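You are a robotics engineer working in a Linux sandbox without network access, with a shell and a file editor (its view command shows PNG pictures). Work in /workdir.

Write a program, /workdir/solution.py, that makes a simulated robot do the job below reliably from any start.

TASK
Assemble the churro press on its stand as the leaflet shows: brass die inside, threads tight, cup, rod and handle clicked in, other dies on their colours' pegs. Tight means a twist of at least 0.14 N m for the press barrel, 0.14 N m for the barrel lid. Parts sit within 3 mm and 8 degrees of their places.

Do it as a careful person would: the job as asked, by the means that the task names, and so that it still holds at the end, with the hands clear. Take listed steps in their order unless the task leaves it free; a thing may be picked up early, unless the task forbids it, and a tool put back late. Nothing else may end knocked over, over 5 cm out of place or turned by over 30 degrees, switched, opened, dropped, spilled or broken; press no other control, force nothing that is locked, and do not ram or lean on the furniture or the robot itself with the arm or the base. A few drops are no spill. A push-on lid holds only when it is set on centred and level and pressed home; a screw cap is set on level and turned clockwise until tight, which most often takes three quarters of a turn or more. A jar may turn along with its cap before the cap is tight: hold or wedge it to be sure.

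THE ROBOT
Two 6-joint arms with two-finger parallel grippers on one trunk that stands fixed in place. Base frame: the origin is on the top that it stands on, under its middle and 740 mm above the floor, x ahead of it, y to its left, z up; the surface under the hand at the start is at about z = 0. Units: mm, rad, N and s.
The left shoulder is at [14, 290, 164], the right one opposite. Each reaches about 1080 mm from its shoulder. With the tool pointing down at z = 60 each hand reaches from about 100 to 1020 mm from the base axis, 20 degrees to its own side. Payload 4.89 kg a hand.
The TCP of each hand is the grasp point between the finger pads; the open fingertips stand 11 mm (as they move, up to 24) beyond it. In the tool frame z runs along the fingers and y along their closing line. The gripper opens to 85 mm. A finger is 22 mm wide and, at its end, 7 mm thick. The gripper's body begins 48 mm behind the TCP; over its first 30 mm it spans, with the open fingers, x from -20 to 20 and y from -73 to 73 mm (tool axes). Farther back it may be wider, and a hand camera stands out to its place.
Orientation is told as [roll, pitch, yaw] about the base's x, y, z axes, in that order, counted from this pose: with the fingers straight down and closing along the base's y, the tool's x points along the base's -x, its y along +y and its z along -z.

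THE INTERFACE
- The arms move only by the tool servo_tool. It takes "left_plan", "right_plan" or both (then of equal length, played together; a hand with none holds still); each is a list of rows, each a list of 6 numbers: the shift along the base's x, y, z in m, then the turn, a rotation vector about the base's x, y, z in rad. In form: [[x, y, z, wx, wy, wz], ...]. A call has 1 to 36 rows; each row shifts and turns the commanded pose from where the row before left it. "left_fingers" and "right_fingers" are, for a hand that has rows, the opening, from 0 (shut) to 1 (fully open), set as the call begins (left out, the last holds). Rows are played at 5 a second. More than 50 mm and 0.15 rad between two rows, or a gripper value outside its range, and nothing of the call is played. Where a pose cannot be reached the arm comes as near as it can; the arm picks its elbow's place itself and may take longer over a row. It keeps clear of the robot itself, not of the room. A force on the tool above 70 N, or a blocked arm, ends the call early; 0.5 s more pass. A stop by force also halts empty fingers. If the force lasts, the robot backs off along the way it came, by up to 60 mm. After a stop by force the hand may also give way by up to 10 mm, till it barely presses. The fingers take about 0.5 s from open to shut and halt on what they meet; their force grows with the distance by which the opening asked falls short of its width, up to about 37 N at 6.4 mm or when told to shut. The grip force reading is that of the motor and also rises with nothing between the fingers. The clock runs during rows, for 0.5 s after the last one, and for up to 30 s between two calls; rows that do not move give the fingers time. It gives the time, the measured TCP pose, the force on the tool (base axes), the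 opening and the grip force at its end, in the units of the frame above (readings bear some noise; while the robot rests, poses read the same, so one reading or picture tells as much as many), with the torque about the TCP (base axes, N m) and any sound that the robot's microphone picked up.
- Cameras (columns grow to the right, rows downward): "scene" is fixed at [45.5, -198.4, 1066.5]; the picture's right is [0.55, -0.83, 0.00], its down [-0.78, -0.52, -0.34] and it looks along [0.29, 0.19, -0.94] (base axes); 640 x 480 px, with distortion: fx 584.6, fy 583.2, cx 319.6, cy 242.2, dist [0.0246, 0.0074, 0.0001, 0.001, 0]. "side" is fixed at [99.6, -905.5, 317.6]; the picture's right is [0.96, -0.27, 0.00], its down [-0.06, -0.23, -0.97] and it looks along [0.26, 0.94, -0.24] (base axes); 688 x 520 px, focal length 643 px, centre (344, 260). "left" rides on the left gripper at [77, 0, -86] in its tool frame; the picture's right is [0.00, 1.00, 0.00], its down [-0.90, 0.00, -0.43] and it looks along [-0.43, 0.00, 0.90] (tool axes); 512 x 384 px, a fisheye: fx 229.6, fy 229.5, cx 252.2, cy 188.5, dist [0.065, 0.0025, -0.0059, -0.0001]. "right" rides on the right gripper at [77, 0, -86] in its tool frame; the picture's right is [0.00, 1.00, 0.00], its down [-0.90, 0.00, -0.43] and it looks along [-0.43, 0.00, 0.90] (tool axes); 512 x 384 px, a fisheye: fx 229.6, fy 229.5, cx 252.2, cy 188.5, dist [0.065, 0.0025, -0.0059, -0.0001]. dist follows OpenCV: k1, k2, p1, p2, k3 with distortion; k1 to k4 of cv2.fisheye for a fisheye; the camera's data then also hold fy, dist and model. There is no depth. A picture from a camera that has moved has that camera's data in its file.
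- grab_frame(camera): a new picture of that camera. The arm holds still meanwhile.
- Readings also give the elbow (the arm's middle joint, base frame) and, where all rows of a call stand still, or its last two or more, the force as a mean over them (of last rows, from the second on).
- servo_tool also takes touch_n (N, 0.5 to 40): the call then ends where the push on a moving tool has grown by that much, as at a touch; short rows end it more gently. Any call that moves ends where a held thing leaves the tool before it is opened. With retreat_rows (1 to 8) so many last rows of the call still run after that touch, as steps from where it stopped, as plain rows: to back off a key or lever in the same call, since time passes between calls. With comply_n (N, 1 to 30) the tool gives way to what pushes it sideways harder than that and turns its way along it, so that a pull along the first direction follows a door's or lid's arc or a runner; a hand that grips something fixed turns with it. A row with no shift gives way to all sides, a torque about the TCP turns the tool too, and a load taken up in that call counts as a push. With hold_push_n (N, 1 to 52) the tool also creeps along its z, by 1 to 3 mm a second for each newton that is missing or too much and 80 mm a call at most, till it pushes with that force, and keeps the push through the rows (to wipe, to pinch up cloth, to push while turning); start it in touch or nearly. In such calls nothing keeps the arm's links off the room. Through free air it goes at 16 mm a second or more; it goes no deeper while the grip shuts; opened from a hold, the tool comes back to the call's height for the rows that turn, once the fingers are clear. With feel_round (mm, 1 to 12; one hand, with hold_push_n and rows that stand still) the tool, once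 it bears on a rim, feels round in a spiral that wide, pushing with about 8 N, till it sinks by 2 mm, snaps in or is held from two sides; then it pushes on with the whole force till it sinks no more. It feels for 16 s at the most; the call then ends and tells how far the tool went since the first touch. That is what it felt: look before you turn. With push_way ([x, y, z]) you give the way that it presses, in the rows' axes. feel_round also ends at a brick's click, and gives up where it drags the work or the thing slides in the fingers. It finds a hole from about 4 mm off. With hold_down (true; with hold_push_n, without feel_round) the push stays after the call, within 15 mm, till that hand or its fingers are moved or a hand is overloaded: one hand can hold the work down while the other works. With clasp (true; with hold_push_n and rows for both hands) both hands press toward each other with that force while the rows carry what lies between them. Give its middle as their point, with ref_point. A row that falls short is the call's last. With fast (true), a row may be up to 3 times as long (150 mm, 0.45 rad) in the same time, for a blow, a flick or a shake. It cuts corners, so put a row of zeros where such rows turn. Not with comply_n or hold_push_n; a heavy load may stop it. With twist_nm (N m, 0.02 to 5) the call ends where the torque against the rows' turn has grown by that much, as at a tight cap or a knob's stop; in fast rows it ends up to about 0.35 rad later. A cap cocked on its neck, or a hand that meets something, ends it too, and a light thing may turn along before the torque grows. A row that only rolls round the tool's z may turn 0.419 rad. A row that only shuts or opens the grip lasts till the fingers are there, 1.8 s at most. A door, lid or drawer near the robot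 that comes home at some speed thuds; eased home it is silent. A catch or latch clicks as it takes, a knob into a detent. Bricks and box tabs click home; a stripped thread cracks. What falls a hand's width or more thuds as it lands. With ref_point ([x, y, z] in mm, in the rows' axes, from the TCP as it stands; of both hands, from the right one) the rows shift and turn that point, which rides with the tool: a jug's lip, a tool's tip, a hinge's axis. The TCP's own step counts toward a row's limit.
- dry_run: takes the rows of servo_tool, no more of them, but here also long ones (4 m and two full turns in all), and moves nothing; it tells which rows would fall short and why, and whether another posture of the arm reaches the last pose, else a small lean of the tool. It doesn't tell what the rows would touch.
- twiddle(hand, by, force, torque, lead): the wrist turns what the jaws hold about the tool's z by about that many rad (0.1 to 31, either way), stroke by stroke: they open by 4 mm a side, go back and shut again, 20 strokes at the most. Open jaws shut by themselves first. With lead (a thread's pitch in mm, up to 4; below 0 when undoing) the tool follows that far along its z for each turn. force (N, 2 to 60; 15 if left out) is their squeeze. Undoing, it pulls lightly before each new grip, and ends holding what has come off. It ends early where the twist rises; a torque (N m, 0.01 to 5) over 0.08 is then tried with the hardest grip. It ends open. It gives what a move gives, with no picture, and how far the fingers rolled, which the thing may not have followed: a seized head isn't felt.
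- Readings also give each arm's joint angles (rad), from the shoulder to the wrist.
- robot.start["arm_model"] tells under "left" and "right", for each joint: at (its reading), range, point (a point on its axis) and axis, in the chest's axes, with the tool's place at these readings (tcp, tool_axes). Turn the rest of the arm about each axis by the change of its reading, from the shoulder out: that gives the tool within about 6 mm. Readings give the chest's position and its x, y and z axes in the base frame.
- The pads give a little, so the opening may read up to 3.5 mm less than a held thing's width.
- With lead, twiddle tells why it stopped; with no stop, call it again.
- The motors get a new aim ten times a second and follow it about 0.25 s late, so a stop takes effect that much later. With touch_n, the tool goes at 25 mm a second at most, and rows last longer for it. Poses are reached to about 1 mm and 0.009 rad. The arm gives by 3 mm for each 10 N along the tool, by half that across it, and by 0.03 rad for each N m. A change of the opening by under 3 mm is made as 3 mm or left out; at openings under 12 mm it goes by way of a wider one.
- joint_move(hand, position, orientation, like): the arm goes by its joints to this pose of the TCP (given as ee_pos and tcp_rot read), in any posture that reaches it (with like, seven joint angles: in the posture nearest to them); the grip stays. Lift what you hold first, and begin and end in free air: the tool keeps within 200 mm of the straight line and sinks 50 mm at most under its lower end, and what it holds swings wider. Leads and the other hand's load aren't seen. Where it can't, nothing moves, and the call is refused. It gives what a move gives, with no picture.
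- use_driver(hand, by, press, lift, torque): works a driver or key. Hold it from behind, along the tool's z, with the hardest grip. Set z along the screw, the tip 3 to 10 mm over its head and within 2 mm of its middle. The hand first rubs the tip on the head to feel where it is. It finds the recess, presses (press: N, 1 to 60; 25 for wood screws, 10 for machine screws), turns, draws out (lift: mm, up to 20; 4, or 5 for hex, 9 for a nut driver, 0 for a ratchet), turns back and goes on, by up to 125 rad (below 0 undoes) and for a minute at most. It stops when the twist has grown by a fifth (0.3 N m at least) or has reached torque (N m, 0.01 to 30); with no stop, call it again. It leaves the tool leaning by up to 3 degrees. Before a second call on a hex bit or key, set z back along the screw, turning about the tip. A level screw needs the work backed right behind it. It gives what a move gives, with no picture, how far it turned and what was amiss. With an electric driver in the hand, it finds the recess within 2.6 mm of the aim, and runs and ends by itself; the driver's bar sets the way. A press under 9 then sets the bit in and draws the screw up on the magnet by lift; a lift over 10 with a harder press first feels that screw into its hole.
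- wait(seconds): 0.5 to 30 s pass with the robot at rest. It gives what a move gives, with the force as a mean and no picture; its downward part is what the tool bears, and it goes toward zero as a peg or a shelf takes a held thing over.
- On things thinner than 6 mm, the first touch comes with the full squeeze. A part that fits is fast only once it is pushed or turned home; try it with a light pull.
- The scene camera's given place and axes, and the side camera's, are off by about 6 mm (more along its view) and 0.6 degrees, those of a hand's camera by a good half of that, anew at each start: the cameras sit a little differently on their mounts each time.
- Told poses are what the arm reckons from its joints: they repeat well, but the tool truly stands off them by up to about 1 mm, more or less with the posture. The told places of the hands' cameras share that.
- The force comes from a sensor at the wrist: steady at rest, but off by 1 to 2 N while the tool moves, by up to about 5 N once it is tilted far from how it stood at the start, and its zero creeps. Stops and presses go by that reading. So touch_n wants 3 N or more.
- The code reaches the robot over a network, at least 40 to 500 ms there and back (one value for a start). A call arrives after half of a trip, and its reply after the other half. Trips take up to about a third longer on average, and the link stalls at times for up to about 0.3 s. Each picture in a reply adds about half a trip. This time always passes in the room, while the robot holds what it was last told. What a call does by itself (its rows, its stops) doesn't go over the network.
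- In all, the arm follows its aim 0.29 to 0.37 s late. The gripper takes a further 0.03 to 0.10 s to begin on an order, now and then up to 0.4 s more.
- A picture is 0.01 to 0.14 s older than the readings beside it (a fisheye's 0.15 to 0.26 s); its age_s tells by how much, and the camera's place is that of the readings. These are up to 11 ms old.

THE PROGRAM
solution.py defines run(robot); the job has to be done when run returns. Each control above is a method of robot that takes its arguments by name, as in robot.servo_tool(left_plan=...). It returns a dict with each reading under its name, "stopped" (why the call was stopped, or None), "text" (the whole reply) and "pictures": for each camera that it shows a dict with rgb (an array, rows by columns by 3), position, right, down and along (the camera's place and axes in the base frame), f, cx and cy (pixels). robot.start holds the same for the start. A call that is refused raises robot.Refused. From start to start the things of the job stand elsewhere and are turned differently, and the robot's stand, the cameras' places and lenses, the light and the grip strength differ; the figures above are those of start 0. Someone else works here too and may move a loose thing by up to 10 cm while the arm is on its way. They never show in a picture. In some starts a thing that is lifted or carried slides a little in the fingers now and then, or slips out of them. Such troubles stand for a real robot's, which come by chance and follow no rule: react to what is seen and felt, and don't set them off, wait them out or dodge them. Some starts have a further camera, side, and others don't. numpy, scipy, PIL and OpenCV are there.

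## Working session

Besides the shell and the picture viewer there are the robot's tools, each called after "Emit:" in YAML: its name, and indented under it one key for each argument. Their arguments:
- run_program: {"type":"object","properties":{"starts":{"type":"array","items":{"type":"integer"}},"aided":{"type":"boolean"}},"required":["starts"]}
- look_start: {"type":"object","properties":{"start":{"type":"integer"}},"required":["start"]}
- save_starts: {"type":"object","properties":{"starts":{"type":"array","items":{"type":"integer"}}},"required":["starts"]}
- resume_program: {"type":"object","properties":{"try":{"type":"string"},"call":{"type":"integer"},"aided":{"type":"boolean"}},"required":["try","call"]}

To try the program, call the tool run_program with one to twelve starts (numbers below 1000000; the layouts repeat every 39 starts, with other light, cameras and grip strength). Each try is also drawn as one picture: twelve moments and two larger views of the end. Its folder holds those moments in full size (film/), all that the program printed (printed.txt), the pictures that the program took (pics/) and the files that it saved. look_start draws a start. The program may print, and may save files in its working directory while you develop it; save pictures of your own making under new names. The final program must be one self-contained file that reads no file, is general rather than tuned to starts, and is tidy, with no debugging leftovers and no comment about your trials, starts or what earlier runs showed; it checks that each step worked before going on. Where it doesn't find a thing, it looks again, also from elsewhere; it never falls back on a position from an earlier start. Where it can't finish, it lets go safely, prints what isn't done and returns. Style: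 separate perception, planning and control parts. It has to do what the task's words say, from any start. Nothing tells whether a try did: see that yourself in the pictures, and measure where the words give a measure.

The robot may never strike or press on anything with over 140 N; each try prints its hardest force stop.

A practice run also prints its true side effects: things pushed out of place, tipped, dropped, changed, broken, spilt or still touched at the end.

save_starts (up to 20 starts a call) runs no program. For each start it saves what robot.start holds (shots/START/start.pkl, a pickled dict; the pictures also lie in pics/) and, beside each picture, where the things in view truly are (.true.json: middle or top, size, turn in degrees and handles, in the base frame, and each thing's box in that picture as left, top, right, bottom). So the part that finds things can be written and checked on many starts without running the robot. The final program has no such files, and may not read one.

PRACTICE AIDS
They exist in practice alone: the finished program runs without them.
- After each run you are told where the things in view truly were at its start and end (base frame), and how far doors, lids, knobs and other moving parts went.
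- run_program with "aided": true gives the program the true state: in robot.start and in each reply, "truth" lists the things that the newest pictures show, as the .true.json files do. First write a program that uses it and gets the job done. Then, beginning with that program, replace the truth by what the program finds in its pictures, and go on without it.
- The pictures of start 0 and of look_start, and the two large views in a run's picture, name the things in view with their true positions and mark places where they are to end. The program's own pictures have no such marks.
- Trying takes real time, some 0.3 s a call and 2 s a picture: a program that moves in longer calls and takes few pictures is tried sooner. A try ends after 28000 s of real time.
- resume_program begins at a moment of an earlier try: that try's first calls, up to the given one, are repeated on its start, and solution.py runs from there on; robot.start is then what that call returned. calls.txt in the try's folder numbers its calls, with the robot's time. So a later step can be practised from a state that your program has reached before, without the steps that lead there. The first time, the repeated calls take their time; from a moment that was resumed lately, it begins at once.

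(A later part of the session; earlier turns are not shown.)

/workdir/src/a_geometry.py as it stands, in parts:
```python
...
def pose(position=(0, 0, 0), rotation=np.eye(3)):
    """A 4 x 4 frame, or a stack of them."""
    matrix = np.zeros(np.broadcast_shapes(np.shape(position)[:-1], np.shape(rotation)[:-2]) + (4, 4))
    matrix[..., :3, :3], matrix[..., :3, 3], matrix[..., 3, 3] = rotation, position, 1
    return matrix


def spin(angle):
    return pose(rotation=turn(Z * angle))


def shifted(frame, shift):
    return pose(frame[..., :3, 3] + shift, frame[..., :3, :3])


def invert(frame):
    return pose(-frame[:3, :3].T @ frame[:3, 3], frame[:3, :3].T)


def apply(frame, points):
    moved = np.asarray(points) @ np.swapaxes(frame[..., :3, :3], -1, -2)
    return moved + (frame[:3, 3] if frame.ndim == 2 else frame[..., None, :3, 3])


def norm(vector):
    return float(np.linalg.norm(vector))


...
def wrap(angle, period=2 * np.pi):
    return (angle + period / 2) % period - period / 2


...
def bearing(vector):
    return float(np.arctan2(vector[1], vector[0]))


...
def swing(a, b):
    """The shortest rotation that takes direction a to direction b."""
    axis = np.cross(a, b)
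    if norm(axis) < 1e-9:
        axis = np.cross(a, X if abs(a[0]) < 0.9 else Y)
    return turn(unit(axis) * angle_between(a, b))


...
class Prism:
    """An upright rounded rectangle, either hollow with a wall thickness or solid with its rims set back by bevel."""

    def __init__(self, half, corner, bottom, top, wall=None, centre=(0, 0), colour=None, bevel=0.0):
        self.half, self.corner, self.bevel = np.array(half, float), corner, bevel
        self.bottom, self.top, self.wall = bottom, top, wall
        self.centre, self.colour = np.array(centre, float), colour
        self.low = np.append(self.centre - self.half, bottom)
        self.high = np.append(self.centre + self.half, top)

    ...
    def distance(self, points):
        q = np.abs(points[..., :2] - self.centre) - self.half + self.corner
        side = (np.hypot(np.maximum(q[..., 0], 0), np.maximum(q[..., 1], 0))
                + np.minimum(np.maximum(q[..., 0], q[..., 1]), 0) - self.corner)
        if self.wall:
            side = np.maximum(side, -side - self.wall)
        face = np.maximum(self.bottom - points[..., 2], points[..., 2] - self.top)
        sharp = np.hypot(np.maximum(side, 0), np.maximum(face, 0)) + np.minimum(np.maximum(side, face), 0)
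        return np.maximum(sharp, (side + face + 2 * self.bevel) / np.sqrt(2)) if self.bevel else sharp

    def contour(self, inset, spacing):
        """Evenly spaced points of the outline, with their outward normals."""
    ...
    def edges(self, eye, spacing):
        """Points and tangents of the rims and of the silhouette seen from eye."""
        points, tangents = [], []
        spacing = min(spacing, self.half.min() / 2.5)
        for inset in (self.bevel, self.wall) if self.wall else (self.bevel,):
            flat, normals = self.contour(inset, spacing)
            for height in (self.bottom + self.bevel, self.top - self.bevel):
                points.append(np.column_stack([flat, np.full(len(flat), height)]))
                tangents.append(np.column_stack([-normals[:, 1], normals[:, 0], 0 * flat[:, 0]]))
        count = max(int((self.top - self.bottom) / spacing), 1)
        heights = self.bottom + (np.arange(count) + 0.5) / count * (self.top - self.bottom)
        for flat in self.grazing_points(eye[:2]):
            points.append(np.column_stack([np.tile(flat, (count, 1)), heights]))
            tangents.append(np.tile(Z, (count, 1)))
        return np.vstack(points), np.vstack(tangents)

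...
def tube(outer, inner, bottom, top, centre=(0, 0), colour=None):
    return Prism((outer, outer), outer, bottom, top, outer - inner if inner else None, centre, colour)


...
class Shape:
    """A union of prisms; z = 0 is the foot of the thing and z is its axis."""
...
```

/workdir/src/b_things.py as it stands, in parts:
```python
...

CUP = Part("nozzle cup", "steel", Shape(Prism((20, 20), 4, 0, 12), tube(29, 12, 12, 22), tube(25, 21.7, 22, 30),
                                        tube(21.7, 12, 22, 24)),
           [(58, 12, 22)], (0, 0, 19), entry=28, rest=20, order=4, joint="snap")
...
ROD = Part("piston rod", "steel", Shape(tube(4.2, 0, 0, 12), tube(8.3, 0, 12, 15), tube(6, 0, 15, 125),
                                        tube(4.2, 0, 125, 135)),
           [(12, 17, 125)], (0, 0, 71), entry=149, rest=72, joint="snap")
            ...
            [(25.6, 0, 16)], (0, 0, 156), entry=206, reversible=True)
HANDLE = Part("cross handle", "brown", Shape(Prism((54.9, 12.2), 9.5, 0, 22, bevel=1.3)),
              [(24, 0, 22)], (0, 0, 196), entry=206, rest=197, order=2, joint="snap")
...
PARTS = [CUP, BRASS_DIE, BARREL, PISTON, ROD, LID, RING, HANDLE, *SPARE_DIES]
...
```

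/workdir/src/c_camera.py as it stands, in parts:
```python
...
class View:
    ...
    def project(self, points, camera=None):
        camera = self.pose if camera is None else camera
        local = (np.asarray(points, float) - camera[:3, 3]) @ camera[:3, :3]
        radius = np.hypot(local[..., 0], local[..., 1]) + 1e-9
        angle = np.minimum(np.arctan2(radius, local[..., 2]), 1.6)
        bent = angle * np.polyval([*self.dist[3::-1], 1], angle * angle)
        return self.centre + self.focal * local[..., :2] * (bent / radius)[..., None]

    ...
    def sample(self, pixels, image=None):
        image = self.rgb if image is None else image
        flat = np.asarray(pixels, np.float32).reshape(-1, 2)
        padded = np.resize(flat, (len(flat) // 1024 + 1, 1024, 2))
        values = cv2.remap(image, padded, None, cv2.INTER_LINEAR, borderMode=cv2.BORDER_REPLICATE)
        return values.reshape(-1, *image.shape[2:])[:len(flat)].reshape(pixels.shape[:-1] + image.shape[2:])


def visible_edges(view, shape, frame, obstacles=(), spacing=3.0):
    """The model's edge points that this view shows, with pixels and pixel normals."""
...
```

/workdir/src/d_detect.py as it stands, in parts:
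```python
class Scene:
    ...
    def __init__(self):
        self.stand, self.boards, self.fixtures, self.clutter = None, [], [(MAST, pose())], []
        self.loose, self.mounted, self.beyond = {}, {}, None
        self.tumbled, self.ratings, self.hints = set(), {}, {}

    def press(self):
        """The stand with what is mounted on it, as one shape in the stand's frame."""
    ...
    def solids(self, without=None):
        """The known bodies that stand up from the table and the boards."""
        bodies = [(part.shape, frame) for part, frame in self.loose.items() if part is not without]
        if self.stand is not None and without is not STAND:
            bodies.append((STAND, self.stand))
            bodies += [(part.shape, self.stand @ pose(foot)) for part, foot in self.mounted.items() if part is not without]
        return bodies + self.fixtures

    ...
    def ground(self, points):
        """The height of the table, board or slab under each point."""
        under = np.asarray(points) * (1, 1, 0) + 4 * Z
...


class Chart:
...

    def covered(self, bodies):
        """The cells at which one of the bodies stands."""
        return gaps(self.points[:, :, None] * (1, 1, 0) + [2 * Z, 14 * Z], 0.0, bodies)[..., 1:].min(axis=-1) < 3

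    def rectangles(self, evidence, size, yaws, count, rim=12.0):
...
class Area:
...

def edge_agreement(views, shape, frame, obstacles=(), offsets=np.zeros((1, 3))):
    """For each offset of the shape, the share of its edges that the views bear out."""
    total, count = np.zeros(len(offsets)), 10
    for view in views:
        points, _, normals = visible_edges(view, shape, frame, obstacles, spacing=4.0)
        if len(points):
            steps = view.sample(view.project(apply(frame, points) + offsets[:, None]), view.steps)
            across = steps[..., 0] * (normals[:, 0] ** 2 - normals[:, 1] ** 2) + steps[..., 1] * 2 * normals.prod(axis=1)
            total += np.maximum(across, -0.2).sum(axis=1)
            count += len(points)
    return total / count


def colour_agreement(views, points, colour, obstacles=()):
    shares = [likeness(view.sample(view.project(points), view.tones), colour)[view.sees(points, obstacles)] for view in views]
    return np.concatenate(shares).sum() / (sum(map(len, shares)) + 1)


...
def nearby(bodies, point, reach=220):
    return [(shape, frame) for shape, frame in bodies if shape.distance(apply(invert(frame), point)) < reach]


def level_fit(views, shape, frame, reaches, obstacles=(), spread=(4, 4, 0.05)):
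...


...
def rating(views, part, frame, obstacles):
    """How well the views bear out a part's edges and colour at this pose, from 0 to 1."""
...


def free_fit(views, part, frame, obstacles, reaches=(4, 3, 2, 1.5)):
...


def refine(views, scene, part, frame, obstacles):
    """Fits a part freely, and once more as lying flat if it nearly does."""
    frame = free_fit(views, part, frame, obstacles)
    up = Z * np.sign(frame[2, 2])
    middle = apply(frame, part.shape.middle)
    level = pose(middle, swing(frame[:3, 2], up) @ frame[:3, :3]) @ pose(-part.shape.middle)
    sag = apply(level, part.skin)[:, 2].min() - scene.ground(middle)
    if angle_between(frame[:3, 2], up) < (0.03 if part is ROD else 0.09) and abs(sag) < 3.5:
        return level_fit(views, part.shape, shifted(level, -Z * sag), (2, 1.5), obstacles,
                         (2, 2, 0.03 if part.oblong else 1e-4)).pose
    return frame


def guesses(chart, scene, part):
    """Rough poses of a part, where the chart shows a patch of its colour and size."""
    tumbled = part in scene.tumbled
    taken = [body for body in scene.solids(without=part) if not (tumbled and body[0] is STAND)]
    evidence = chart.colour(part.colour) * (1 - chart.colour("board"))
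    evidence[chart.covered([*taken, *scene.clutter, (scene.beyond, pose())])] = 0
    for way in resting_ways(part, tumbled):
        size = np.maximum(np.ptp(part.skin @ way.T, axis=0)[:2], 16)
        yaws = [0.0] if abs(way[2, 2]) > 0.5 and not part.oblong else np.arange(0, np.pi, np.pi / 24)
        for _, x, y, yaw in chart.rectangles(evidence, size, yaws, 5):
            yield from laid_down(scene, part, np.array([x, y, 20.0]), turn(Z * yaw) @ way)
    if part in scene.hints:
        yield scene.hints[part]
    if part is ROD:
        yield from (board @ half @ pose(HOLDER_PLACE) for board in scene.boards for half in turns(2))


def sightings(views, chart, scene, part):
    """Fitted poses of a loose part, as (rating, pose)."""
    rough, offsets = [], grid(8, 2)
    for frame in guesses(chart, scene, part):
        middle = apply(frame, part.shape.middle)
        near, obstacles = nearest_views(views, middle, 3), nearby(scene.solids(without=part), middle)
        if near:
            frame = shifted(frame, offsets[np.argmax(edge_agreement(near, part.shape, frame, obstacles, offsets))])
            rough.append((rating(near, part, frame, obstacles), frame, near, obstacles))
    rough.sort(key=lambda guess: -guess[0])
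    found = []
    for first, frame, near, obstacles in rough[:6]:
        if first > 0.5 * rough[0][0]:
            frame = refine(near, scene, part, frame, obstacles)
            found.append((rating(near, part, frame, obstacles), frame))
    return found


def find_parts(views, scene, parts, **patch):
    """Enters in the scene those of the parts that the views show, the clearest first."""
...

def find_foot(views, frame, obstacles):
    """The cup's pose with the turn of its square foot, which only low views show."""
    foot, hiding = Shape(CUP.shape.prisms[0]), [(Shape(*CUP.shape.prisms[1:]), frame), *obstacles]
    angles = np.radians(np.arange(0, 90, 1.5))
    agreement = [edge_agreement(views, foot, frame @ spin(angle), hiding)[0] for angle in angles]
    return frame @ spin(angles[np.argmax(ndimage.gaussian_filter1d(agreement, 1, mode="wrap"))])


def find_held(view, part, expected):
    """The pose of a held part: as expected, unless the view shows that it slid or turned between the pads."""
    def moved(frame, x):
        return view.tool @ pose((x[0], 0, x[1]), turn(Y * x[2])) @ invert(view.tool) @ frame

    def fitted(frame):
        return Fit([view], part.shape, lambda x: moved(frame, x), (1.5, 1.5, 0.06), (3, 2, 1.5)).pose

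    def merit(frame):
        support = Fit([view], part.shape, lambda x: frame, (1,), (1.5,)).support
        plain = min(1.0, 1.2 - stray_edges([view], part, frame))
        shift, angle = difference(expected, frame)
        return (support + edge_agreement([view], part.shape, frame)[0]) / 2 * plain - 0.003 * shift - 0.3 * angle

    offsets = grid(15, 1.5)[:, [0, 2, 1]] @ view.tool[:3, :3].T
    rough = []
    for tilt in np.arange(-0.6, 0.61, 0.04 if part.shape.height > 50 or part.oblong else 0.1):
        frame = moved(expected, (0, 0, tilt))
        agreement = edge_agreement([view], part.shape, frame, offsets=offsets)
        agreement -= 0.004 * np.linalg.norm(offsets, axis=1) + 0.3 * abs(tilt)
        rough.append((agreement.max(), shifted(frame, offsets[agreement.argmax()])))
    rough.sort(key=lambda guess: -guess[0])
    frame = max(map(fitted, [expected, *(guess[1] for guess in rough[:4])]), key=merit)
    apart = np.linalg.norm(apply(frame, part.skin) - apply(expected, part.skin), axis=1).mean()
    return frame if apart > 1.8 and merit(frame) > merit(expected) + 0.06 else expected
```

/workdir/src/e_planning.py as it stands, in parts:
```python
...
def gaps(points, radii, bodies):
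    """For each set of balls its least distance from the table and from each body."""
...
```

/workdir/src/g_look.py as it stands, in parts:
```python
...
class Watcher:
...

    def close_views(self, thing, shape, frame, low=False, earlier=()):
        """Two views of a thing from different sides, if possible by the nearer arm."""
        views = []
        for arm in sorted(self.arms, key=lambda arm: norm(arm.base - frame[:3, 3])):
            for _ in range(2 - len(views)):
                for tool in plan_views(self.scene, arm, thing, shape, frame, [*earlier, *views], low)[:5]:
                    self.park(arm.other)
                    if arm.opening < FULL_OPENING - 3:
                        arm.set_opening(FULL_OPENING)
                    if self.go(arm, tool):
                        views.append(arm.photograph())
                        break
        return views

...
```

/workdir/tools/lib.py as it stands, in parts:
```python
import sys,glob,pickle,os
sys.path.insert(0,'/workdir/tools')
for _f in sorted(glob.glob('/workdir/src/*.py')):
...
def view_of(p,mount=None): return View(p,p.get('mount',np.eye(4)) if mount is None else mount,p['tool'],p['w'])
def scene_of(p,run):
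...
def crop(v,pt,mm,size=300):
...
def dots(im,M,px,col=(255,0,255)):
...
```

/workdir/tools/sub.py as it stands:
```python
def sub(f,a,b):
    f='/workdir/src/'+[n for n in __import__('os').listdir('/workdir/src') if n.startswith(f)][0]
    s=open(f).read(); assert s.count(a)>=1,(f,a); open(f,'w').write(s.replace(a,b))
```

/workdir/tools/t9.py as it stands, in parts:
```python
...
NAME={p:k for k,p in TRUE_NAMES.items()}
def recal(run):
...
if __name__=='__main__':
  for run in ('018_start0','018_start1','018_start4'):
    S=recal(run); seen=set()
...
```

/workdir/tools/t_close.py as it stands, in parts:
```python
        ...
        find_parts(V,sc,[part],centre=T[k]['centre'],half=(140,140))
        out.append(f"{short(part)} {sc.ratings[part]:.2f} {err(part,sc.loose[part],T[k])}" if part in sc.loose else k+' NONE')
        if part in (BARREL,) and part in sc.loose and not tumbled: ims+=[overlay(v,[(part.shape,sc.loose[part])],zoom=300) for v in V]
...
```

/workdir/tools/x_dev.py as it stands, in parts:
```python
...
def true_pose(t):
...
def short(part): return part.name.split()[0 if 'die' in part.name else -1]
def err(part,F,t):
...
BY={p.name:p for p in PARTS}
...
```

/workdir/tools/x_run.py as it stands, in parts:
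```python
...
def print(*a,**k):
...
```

```bash
cd /workdir; cat > /tmp/e5.py <<'E'
import sys; sys.path.insert(0,'/workdir/tools')
from sub import sub
s=open('/workdir/src/d_detect.py').read()
i=s.index('def refine'); j=s.index('def guesses')
s=s[:i]+'''def refine(views, scene, part, frame, obstacles):
    """Fitted poses in which a part can really rest, each with a weight: standing flat, or else lying or tipped."""
    free = free_fit(views, part, frame, obstacles)
    skin, middle = apply(free, part.skin), apply(free, part.shape.middle)
    standing = abs(free[2, 2]) > 0.8
    if standing:
        level = pose(middle, swing(free[:3, 2], Z * np.sign(free[2, 2])) @ free[:3, :3]) @ pose(-part.shape.middle)
        level = shifted(level, Z * (scene.ground(middle) - apply(level, part.skin)[:, 2].min()))
        yield 1.0, level_fit(views, part.shape, level, (3, 2, 1.5), obstacles, (2, 2, 0.03 if part.oblong else 1e-4)).pose
    floating = abs((skin[:, 2] - scene.ground(skin)).min()) > 4
    if part in scene.tumbled or not floating and (not standing or part is ROD or np.ptp(scene.ground(skin)) > 0):
        yield 0.85 if standing or floating else 1.0, free


'''+s[j:]
open('/workdir/src/d_detect.py','w').write(s)
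sub('d_','''            frame = refine(near, scene, part, frame, obstacles)
            found.append((rating(near, part, frame, obstacles), frame))
''','''            for weight, fitted in refine(near, scene, part, frame, obstacles):
                doubted = any(norm(fitted[:3, 3] - place) < 30 for place in scene.doubted[part])
                found.append((weight * (0.6 if doubted else 1) * rating(near, part, fitted, obstacles), fitted))
''')
sub('c_','''        self.tumbled, self.ratings, self.hints = set(), {}, {}
''','''        self.tumbled, self.ratings, self.hints = set(), {}, {}
        self.doubted = {part: [] for part in PARTS}
''') if 'self.tumbled, self.ratings' in open('/workdir/src/c_camera.py').read() else sub('d_','''        self.tumbled, self.ratings, self.hints = set(), {}, {}
''','''        self.tumbled, self.ratings, self.hints = set(), {}, {}
        self.doubted = {part: [] for part in PARTS}
''')
sub('d_','''    def covered(self, bodies):
        """The cells at which one of the bodies stands."""
        return gaps(self.points[:, :, None] * (1, 1, 0) + [2 * Z, 14 * Z], 0.0, bodies)[..., 1:].min(axis=-1) < 3
''','''    def covered(self, bodies, margin=3):
        """The cells at which one of the bodies stands."""
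        return gaps(self.points[:, :, None] * (1, 1, 0) + [2 * Z, 14 * Z], 0.0, bodies)[..., 1:].min(axis=-1) < margin
''')
sub('d_','''    evidence[chart.covered([*taken, *scene.clutter, (scene.beyond, pose())])] = 0
''','''    evidence[chart.covered([*taken, (scene.beyond, pose())])] = 0
    evidence[chart.covered(scene.clutter, 14)] *= 0.5 if tumbled else 0
''')
sub('d_','''apart > 1.8 and''','''apart > 3 and''')
E
python3 /tmp/e5.py; cat > tools/t14.py <<'E'
from t9 import *
for run in ('018_start0','018_start1','018_start4'):
    S=recal(run); seen=set()
    for i,p in enumerate(S):
        if p['tag']=='confirm' and p['part'] not in seen:
            seen.add(p['part']); part=BY[p['part']]; Q=[q for q in S[:i] if q['part']==p['part'] and q['tag']=='close_views']
            Q=Q[:2] if part is CUP else Q[-2:]
            sc=scene_of(Q[0],run); 
            if part not in sc.loose: continue
            vs=[view_of(q) for q in Q]; mid=apply(sc.loose[part],part.shape.middle)
            find_parts(vs,sc,{part},centre=mid,half=(170,170)); t=p['truth'][NAME[part]]
            if part not in sc.loose: print(short(part),'none'); continue
            v=view_of(p); F=sc.loose[part]; ob=nearby(sc.solids(without=part),mid)
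            f=level_fit([v],part.shape,F,(5,3,2,1.5),ob,spread=(2,2,1e-4))
            g=[level_fit([v],part.shape,shifted(F,d),(5,3,2,1.5),ob,spread=(2,2,1e-4)) for d in((14,0,0),(0,-20,0),(-45,30,0))]
            print(run[-1],short(part).ljust(7),f"{sc.ratings[part]:.2f}",err(part,F,t),'tilt',t['tilt'],'conf',f.x[:2],f"sup {f.support:.2f} ag {edge_agreement([v],part.shape,f.pose,ob)[0]:.2f}",'| wrong',max(round(h.support,2) for h in g),max(round(edge_agreement([v],part.shape,h.pose,ob)[0],2) for h in g))
    h=[p for p in S if p['tag']=='hover'][0]; F=h['tool']@invert(h['grasp']); t=h['truth']['nozzle cup']
    G=find_foot([view_of(h)],F,[]); print('   foot in hand',np.degrees(wrap(bearing(G[:3,0])-np.radians(t['yaw']),np.pi/2)).round(1),'corner from camera',np.degrees(wrap(np.radians(t['yaw']+45)-bearing(h['tool'][:3,0]),np.pi/2)).round())
E
cd tools; time python3 t14.py
```

```text
0 cup     0.57 0.8/0.0/t0 tilt 0 conf [-0.43  0.36] sup 0.70 ag 0.60 | wrong 0.2 0.15
0 brass   0.68 0.7/0.0/t0 tilt 0 conf [0.26 0.22] sup 0.77 ag 0.64 | wrong 0.18 0.05
0 barrel  0.70 0.4/-0.8/t1 tilt 93 conf [0.15 0.11] sup 0.93 ag 0.71 | wrong 0.26 0.21
0 piston  0.67 0.4/0.0/t0 tilt 0 conf [0.03 0.11] sup 0.78 ag 0.60 | wrong 0.12 0.08
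0 rod     0.51 0.8/-0.5/t0 tilt 0 conf [-0.78 -0.4 ] sup 0.69 ag 0.43 | wrong 0.31 0.23
0 lid     0.79 0.3/-0.5/t0 tilt 0 conf [ 0.2  -0.13] sup 0.81 ag 0.72 | wrong 0.07 0.09
0 ring    0.67 0.5/0.0/t0 tilt 0 conf [0.2  0.08] sup 0.73 ag 0.61 | wrong 0.15 0.17
0 black   0.59 0.8/0.0/t0 tilt 0 conf [0.12 0.07] sup 0.71 ag 0.56 | wrong 0.14 0.09
0 blue    0.73 0.7/0.0/t0 tilt 0 conf [0.14 0.03] sup 0.89 ag 0.69 | wrong 0.17 0.15
0 green   0.55 0.9/-0.3/t-1 tilt 19 conf [ 0.47 -0.18] sup 0.75 ag 0.59 | wrong 0.15 0.04
0 red     0.77 0.6/0.0/t0 tilt 0 conf [ 0.4  -0.26] sup 0.98 ag 0.72 | wrong 0.13 0.14
   foot in hand 0.7 corner from camera -10.0
1 cup     0.56 0.7/0.0/t0 tilt 0 conf [-0.4   0.73] sup 0.67 ag 0.59 | wrong 0.22 0.15
1 brass   0.67 0.5/0.0/t0 tilt 0 conf [ 0.1  -0.29] sup 0.80 ag 0.64 | wrong 0.18 0.08
1 barrel  0.64 0.4/-0.6/t-0 tilt 93 conf [ 0.4  -0.14] sup 0.88 ag 0.67 | wrong 0.31 0.22
1 piston  0.60 0.3/0.0/t0 tilt 0 conf [0.13 0.21] sup 0.87 ag 0.67 | wrong 0.18 0.15
1 rod     0.38 0.9/-0.5/t0 tilt 0 conf [-1.19 -0.84] sup 0.69 ag 0.39 | wrong 0.21 0.12
1 lid     0.65 0.9/0.4/t0 tilt 14 conf [ 0.28 -0.09] sup 0.80 ag 0.77 | wrong 0.07 0.07
1 ring    0.46 0.6/-1.0/t-2 tilt 32 conf [ 0.3  -0.03] sup 0.73 ag 0.52 | wrong 0.22 0.08
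1 handle  0.64 0.7/0.0/t0 tilt 0 conf [0.62 0.19] sup 0.71 ag 0.51 | wrong 0.13 0.08
1 black   0.55 0.4/0.0/t0 tilt 0 conf [-0.04 -0.26] sup 0.80 ag 0.58 | wrong 0.19 0.16
1 blue    0.71 0.2/0.0/t0 tilt 0 conf [0.03 0.01] sup 0.89 ag 0.70 | wrong 0.22 0.2
1 green   0.66 0.5/0.0/t0 tilt 0 conf [-0.02 -0.11] sup 0.79 ag 0.64 | wrong 0.27 0.13
1 red     0.77 0.2/0.0/t0 tilt 0 conf [-0.09  0.31] sup 0.97 ag 0.72 | wrong 0.19 0.12
   foot in hand -0.8 corner from camera -10.0
4 cup     0.64 0.5/0.0/t0 tilt 0 conf [-0.37  0.03] sup 0.67 ag 0.59 | wrong 0.23 0.21
4 brass   0.46 0.3/-0.1/t-3 tilt 22 conf [ 0.06 -0.46] sup 0.68 ag 0.58 | wrong 0.18 0.09
4 barrel  0.61 0.8/-0.2/t0 tilt 98 conf [ 0.08 -0.35] sup 0.83 ag 0.70 | wrong 0.16 0.09
4 piston  0.60 0.7/0.6/t-2 tilt 23 conf [0.15 0.32] sup 0.80 ag 0.64 | wrong 0.23 0.11
4 rod     0.50 0.6/-0.5/t0 tilt 0 conf [0.56 0.19] sup 0.78 ag 0.38 | wrong 0.18 0.09
4 lid     0.72 0.6/-0.5/t0 tilt 0 conf [-0.24  0.43] sup 0.76 ag 0.68 | wrong 0.09 0.11
4 ring    0.60 0.7/0.0/t0 tilt 0 conf [0.12 0.57] sup 0.81 ag 0.56 | wrong 0.16 0.11
4 handle  0.67 2.3/0.0/t0 tilt 0 conf [-0.18 -2.74] sup 0.70 ag 0.60 | wrong 0.48 0.4
4 black   0.53 0.9/0.0/t0 tilt 0 conf [ 0.28 -0.04] sup 0.79 ag 0.61 | wrong 0.19 0.18
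4 blue    0.72 0.7/0.0/t0 tilt 0 conf [-1.01  0.41] sup 0.73 ag 0.49 | wrong 0.11 0.1
4 green   0.66 0.6/0.0/t0 tilt 0 conf [0.13 0.2 ] sup 0.79 ag 0.61 | wrong 0.15 0.1
4 red     0.75 0.4/0.0/t0 tilt 0 conf [0.11 0.01] sup 0.91 ag 0.69 | wrong 0.11 0.07
   foot in hand -28.3 corner from camera -32.0
real	0m31.096s
user	0m29.651s
sys	0m0.422s
```

```bash
cd /workdir; cat > tools/t15.py <<'E'
from t9 import *
ims=[];ims2=[]
for run in ('018_start4','018_start1'):
    S=recal(run)
    Q=[p for p in S if p['part']=='cross handle' and p['tag'] in('close_views','confirm')][:3]
    F=true_pose(Q[0]['truth']['cross handle'])
    for p in Q[:3 if run[-1]=='4' else 1]:
        v=view_of(p); v.rgb=255*(v.rgb/255)**0.7
        im,M=crop(v,apply(F,HANDLE.shape.middle),62,400); ims.append(dots(im,M,visible_edges(v,HANDLE.shape,F,spacing=7)[1]))
    h=[p for p in S if p['tag']=='hover'][0]; v=view_of(h); F=h['tool']@invert(h['grasp'])
    ims2.append(crop(v,apply(F,Z*8),40,400)[0])
cv2.imwrite('/workdir/view/a.jpg',np.vstack([np.hstack(ims[:3]),np.hstack([ims[3],*ims2])]))
E
cd tools; python3 t15.py
```

```text
(no output)
```

View /workdir/view/a.jpg

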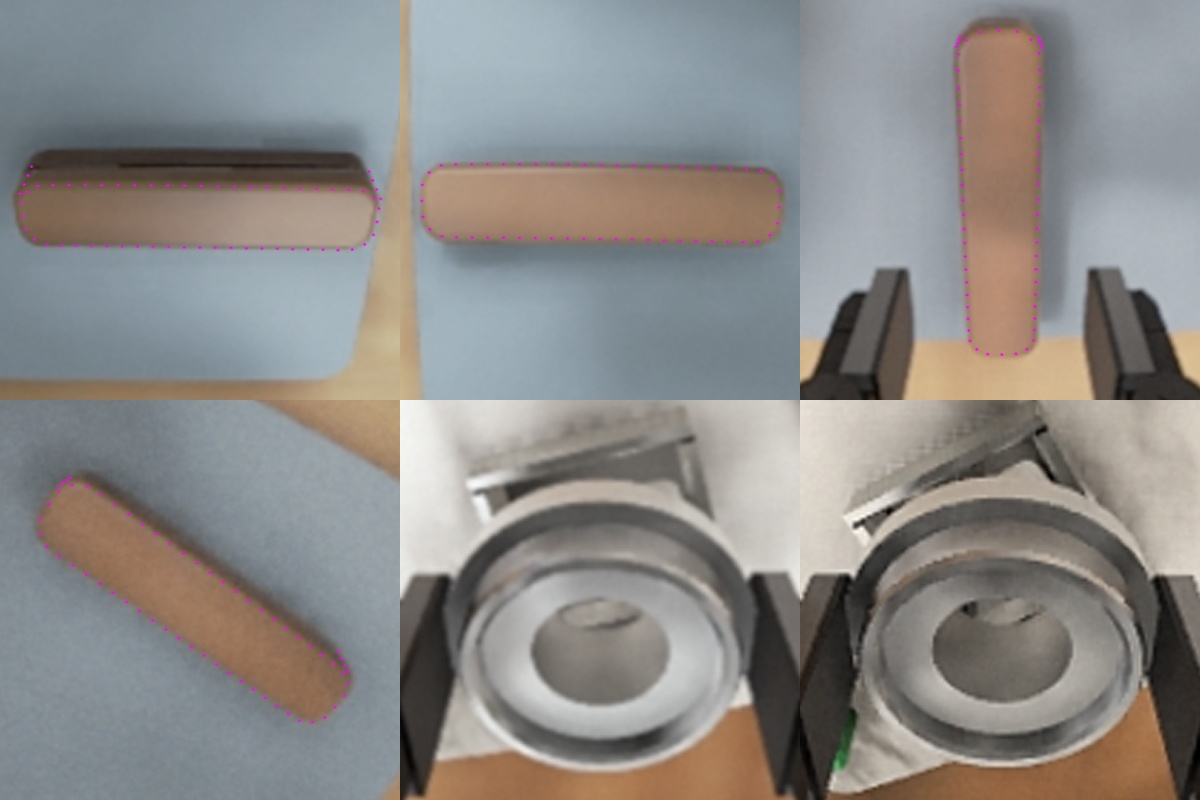

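```bash
cd /workdir; cat > /tmp/e6.py <<'E'
import sys; sys.path.insert(0,'/workdir/tools')
from sub import sub
sub('a_','''        return np.maximum(sharp, (side + face + 2 * self.bevel) / np.sqrt(2)) if self.bevel else sharp
''','''        return np.maximum(sharp, (side + points[..., 2] - self.top + 2 * self.bevel) / np.sqrt(2)) if self.bevel else sharp
''')
sub('a_','''        for inset in (self.bevel, self.wall) if self.wall else (self.bevel,):
            flat, normals = self.contour(inset, spacing)
            for height in (self.bottom + self.bevel, self.top - self.bevel):
                points.append(np.column_stack([flat, np.full(len(flat), height)]))
                tangents.append(np.column_stack([-normals[:, 1], normals[:, 0], 0 * flat[:, 0]]))
''','''        rims = [(0, self.bottom), (self.bevel, self.top - self.bevel)]
        for inset, height in rims + ([(self.wall, self.bottom), (self.wall, self.top)] if self.wall else []):
            flat, normals = self.contour(inset, spacing)
            points.append(np.column_stack([flat, np.full(len(flat), height)]))
            tangents.append(np.column_stack([-normals[:, 1], normals[:, 0], 0 * flat[:, 0]]))
''')
sub('a_','''either hollow with a wall thickness or solid with its rims set back by bevel.''','''hollow if it has a wall thickness; its upper rim is set back by bevel.''')
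s=open('/workdir/src/d_detect.py').read()
i=s.index('def edge_agreement'); j=s.index('def colour_agreement')
s=s[:i]+'''def edge_evidence(views, shape, frame, obstacles=(), offsets=np.zeros((1, 3)), spacing=4.0):
    """For each offset of the shape and each point of its edges, how clearly the views show an edge there."""
    evidence = [np.zeros((len(offsets), 0))]
    for view in views:
        points, _, normals = visible_edges(view, shape, frame, obstacles, spacing)
        if len(points):
            steps = view.sample(view.project(apply(frame, points) + offsets[:, None]), view.steps)
            evidence.append(steps[..., 0] * (normals[:, 0] ** 2 - normals[:, 1] ** 2) + steps[..., 1] * 2 * normals.prod(axis=1))
    return np.maximum(np.hstack(evidence), -0.2)


def edge_agreement(views, shape, frame, obstacles=(), offsets=np.zeros((1, 3))):
    """For each offset of the shape, the share of its edges that the views bear out."""
    evidence = edge_evidence(views, shape, frame, obstacles, offsets)
    return evidence.sum(axis=1) / (evidence.shape[1] + 10)


'''+s[j:]
i=s.index('def find_foot'); j=s.index('def find_held')
s=s[:i]+'''def find_foot(view, frame):
    """The held cup's pose with the turn of its square foot, of which a corner peeps out under the flange."""
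    foot, flange = Shape(CUP.shape.prisms[0]), [(Shape(tube(28, 0, 12.5, 22)), frame)]
    angles = np.radians(np.arange(0, 90, 1.5))
    evidence = [(edge_evidence([view], foot, frame @ spin(angle), flange, spacing=1.0) - 0.15).sum() for angle in angles]
    return frame @ spin(angles[np.argmax(ndimage.gaussian_filter1d(evidence, 1, mode="wrap"))])


'''+s[j:]
open('/workdir/src/d_detect.py','w').write(s)
E
python3 /tmp/e6.py; cd tools; sed -i 's/^for part,make,dims in .*/for part,make,dims in ((HANDLE,handle,dict(L=55,W=12,c=8,b=1.0,H=22)),):/' t12.py; python3 t12.py; cat > t16.py <<'E'
from t9 import *
for run in ('018_start0','018_start1','018_start4'):
    S=recal(run)
    h=[p for p in S if p['tag']=='hover'][0]; F=h['tool']@invert(h['grasp']); t=h['truth']['nozzle cup']
    G=find_foot(view_of(h),F); print('   foot in hand',np.degrees(wrap(bearing(G[:3,0])-np.radians(t['yaw']),np.pi/2)).round(1))
E
python3 t16.py
```

```text
cross handle 4 {'L': 54.92, 'W': 12.18, 'c': 8.94, 'b': 0.91, 'H': 22}
   foot in hand 0.7
   foot in hand -0.8
   foot in hand -1.3
```

```bash
cd /workdir; sed -i 's/Prism((54.9, 12.2), 9.5, 0, 22, bevel=1.3)/Prism((54.9, 12.2), 9, 0, 22, bevel=0.9)/' src/b_things.py; awk '$1>=278 && $1<=299 || $1>=421 && $1<=424 || $1>=498 && $1<=502' runs/018_start4/rows.txt | cut -c1-170; sed -n 292,299p runs/018_start4/calls.txt | cut -c1-200; grep -h -n -i 'pop\|snap' runs/018_start[01]/trace.txt | head -30
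```

```text
278 471.8 r 2  [419.9, -438.0, 168.3] [0.005, -0.002, 0.529] F [-0.3, 0.3, -0.2] T [-0.06, -0.03, -0.01] w 28.5   
279 472.9 r 2  [419.9, -438.1, 168.4] [0.005, -0.002, 0.529] F [0.0, 0.3, -0.1] T [-0.06, 0.0, -0.01] w 28.5   
280 476.1 r 12 {'touch_n': 5} [420.1, -437.8, 133.3] [0.005, -0.002, 0.529] F [0.7, 0.1, 0.6] T [-0.04, 0.1, -0.01] w 28.5   
281 477.2 r 2  [420.1, -437.8, 133.4] [0.005, -0.002, 0.529] F [0.6, 0.3, 0.2] T [-0.06, 0.1, -0.01] w 28.5   
282 478.3 r 2  [419.0, -438.4, 133.4] [-0.005, 0.007, 0.528] F [0.4, 0.5, 0.6] T [-0.09, 0.07, -0.02] w 28.5   
283 479.5 r 2  [420.1, -437.7, 133.4] [0.005, -0.001, 0.529] F [0.3, 0.0, 0.0] T [-0.01, 0.05, -0.02] w 28.5   
284 481.0 r 3 {'right_fingers': 0.0} [420.1, -437.8, 133.5] [0.004, -0.001, 0.529] F [0.4, -0.2, 0.1] T [-0.09, 0.01, -0.03] w 12.2   
285 482.9 r 6  [420.0, -437.8, 163.0] [0.005, -0.001, 0.529] F [0.6, -0.4, -0.7] T [0.04, 0.09, -0.04] w 12.2   
287 485.0 r 6  [419.6, -437.6, 295.2] [0.005, -0.001, 0.529] F [0.8, -0.4, -1.1] T [0.04, 0.11, -0.03] w 12.2   
288 489.6 r 19  [334.0, 20.4, 295.5] [0.005, -0.003, 1.581] F [0.2, -0.2, -0.2] T [0.04, 0.02, -0.03] w 12.2   
289 490.9 r 3  [334.2, 20.5, 288.9] [0.005, -0.003, 1.581] F [0.5, -0.1, -0.5] T [0.0, 0.09, -0.02] w 12.2   
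291 492.5 r 2  [334.9, 20.9, 281.4] [0.005, -0.003, 1.581] F [0.7, 0.0, -0.2] T [-0.01, 0.11, -0.01] w 12.2   
292 493.7 r 2  [334.7, 19.3, 281.3] [0.005, -0.003, 1.581] F [0.2, 0.2, -0.3] T [-0.03, 0.05, -0.01] w 12.2   
293 494.8 r 2  [334.7, 19.4, 281.3] [0.005, -0.003, 1.581] F [0.4, 0.1, -0.4] T [-0.02, 0.06, -0.01] w 12.2   
294 502.8 r 36 {'touch_n': 4.0} [334.6, 18.9, 198.6] [0.005, -0.003, 1.581] F [0.6, 0.1, 1.1] T [-0.01, 0.07, -0.02] w 12.2 stopped in row 36 (right hand): the force on t
295 504.2 r 3  [334.7, 19.0, 198.5] [0.005, -0.003, 1.581] F [0.5, 0.0, 3.0] T [-0.01, 0.08, 0.0] w 12.2   
296 505.5 r 3  [334.9, 19.2, 198.3] [0.003, -0.003, 1.581] F [0.4, -0.1, 7.6] T [-0.07, 0.14, -0.01] w 12.2   
297 506.8 r 3  [335.3, 19.6, 198.3] [0.003, -0.003, 1.581] F [-0.1, -0.3, 10.2] T [-0.09, 0.12, 0.0] w 12.2   
298 508.2 r 3  [335.1, 19.5, 198.2] [0.002, -0.005, 1.581] F [0.2, -0.4, 12.2] T [-0.04, 0.1, -0.01] w 12.2   
299 509.5 r 3  [335.3, 19.9, 197.2] [0.004, -0.003, 1.581] F [-0.2, 0.1, 14.6] T [-0.22, 0.16, -0.01] w 12.2  snap 
421 756.6 r 2  [334.2, 20.0, 243.4] [-0.004, 0.0, -1.817] F [0.6, 0.2, 0.3] T [-0.06, 0.1, -0.02] w 25.6   
422 757.7 r 2  [334.0, 18.9, 244.3] [0.003, -0.005, -1.824] F [0.4, 0.4, 0.1] T [-0.07, 0.06, -0.03] w 25.6   
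423 758.9 r 2  [334.0, 18.9, 244.4] [0.003, -0.005, -1.824] F [0.3, 0.1, 0.3] T [-0.04, 0.05, -0.03] w 25.6   
424 764.7 r 26 {'touch_n': 4.0} [334.5, 19.3, 188.2] [0.003, -0.005, -1.824] F [0.0, 0.2, 0.4] T [-0.04, 0.03, -0.02] w 25.6 stopped in row 26 (right hand): the force on 
498 883.4 r 2  [334.1, 17.2, 241.2] [0.002, 0.017, 0.269] F [0.6, 0.3, 0.0] T [-0.06, 0.09, -0.02] w 24.0   
499 884.6 r 2  [334.5, 16.5, 241.0] [0.002, 0.017, 0.278] F [0.1, 0.2, 0.3] T [-0.05, 0.02, -0.02] w 24.0   
500 885.7 r 2  [334.5, 16.5, 241.0] [0.002, 0.017, 0.278] F [0.2, 0.5, 0.1] T [-0.1, 0.04, -0.02] w 24.0   
501 886.8 r 2  [334.5, 16.5, 241.0] [0.002, 0.017, 0.278] F [0.3, 0.1, 0.4] T [-0.03, 0.05, -0.02] w 24.0   
502 888.6 r 10 {'touch_n': 4.0} [334.8, 17.4, 233.2] [0.002, 0.017, 0.278] F [0.3, 0.2, 0.6] T [-0.06, 0.05, -0.02] w 24.0 stopped in row 6 (right hand): the force on the
292 493.7 s servo_tool
293 494.8 s servo_tool
294 502.8 s servo_tool
295 504.2 s servo_tool
296 505.5 s servo_tool
297 506.8 s servo_tool
298 508.2 s servo_tool
299 509.5 s servo_tool
21: 126    201    heard snap
46: 202    312    heard pop
48: 205    316    heard snap
78: 331    531    heard snap
168: 694   1411    heard pop
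14: 107    180    heard snap
44: 225    378    heard pop
46: 228    383    heard snap
70: 331    575    heard snap
110: 496    884    heard snap
```

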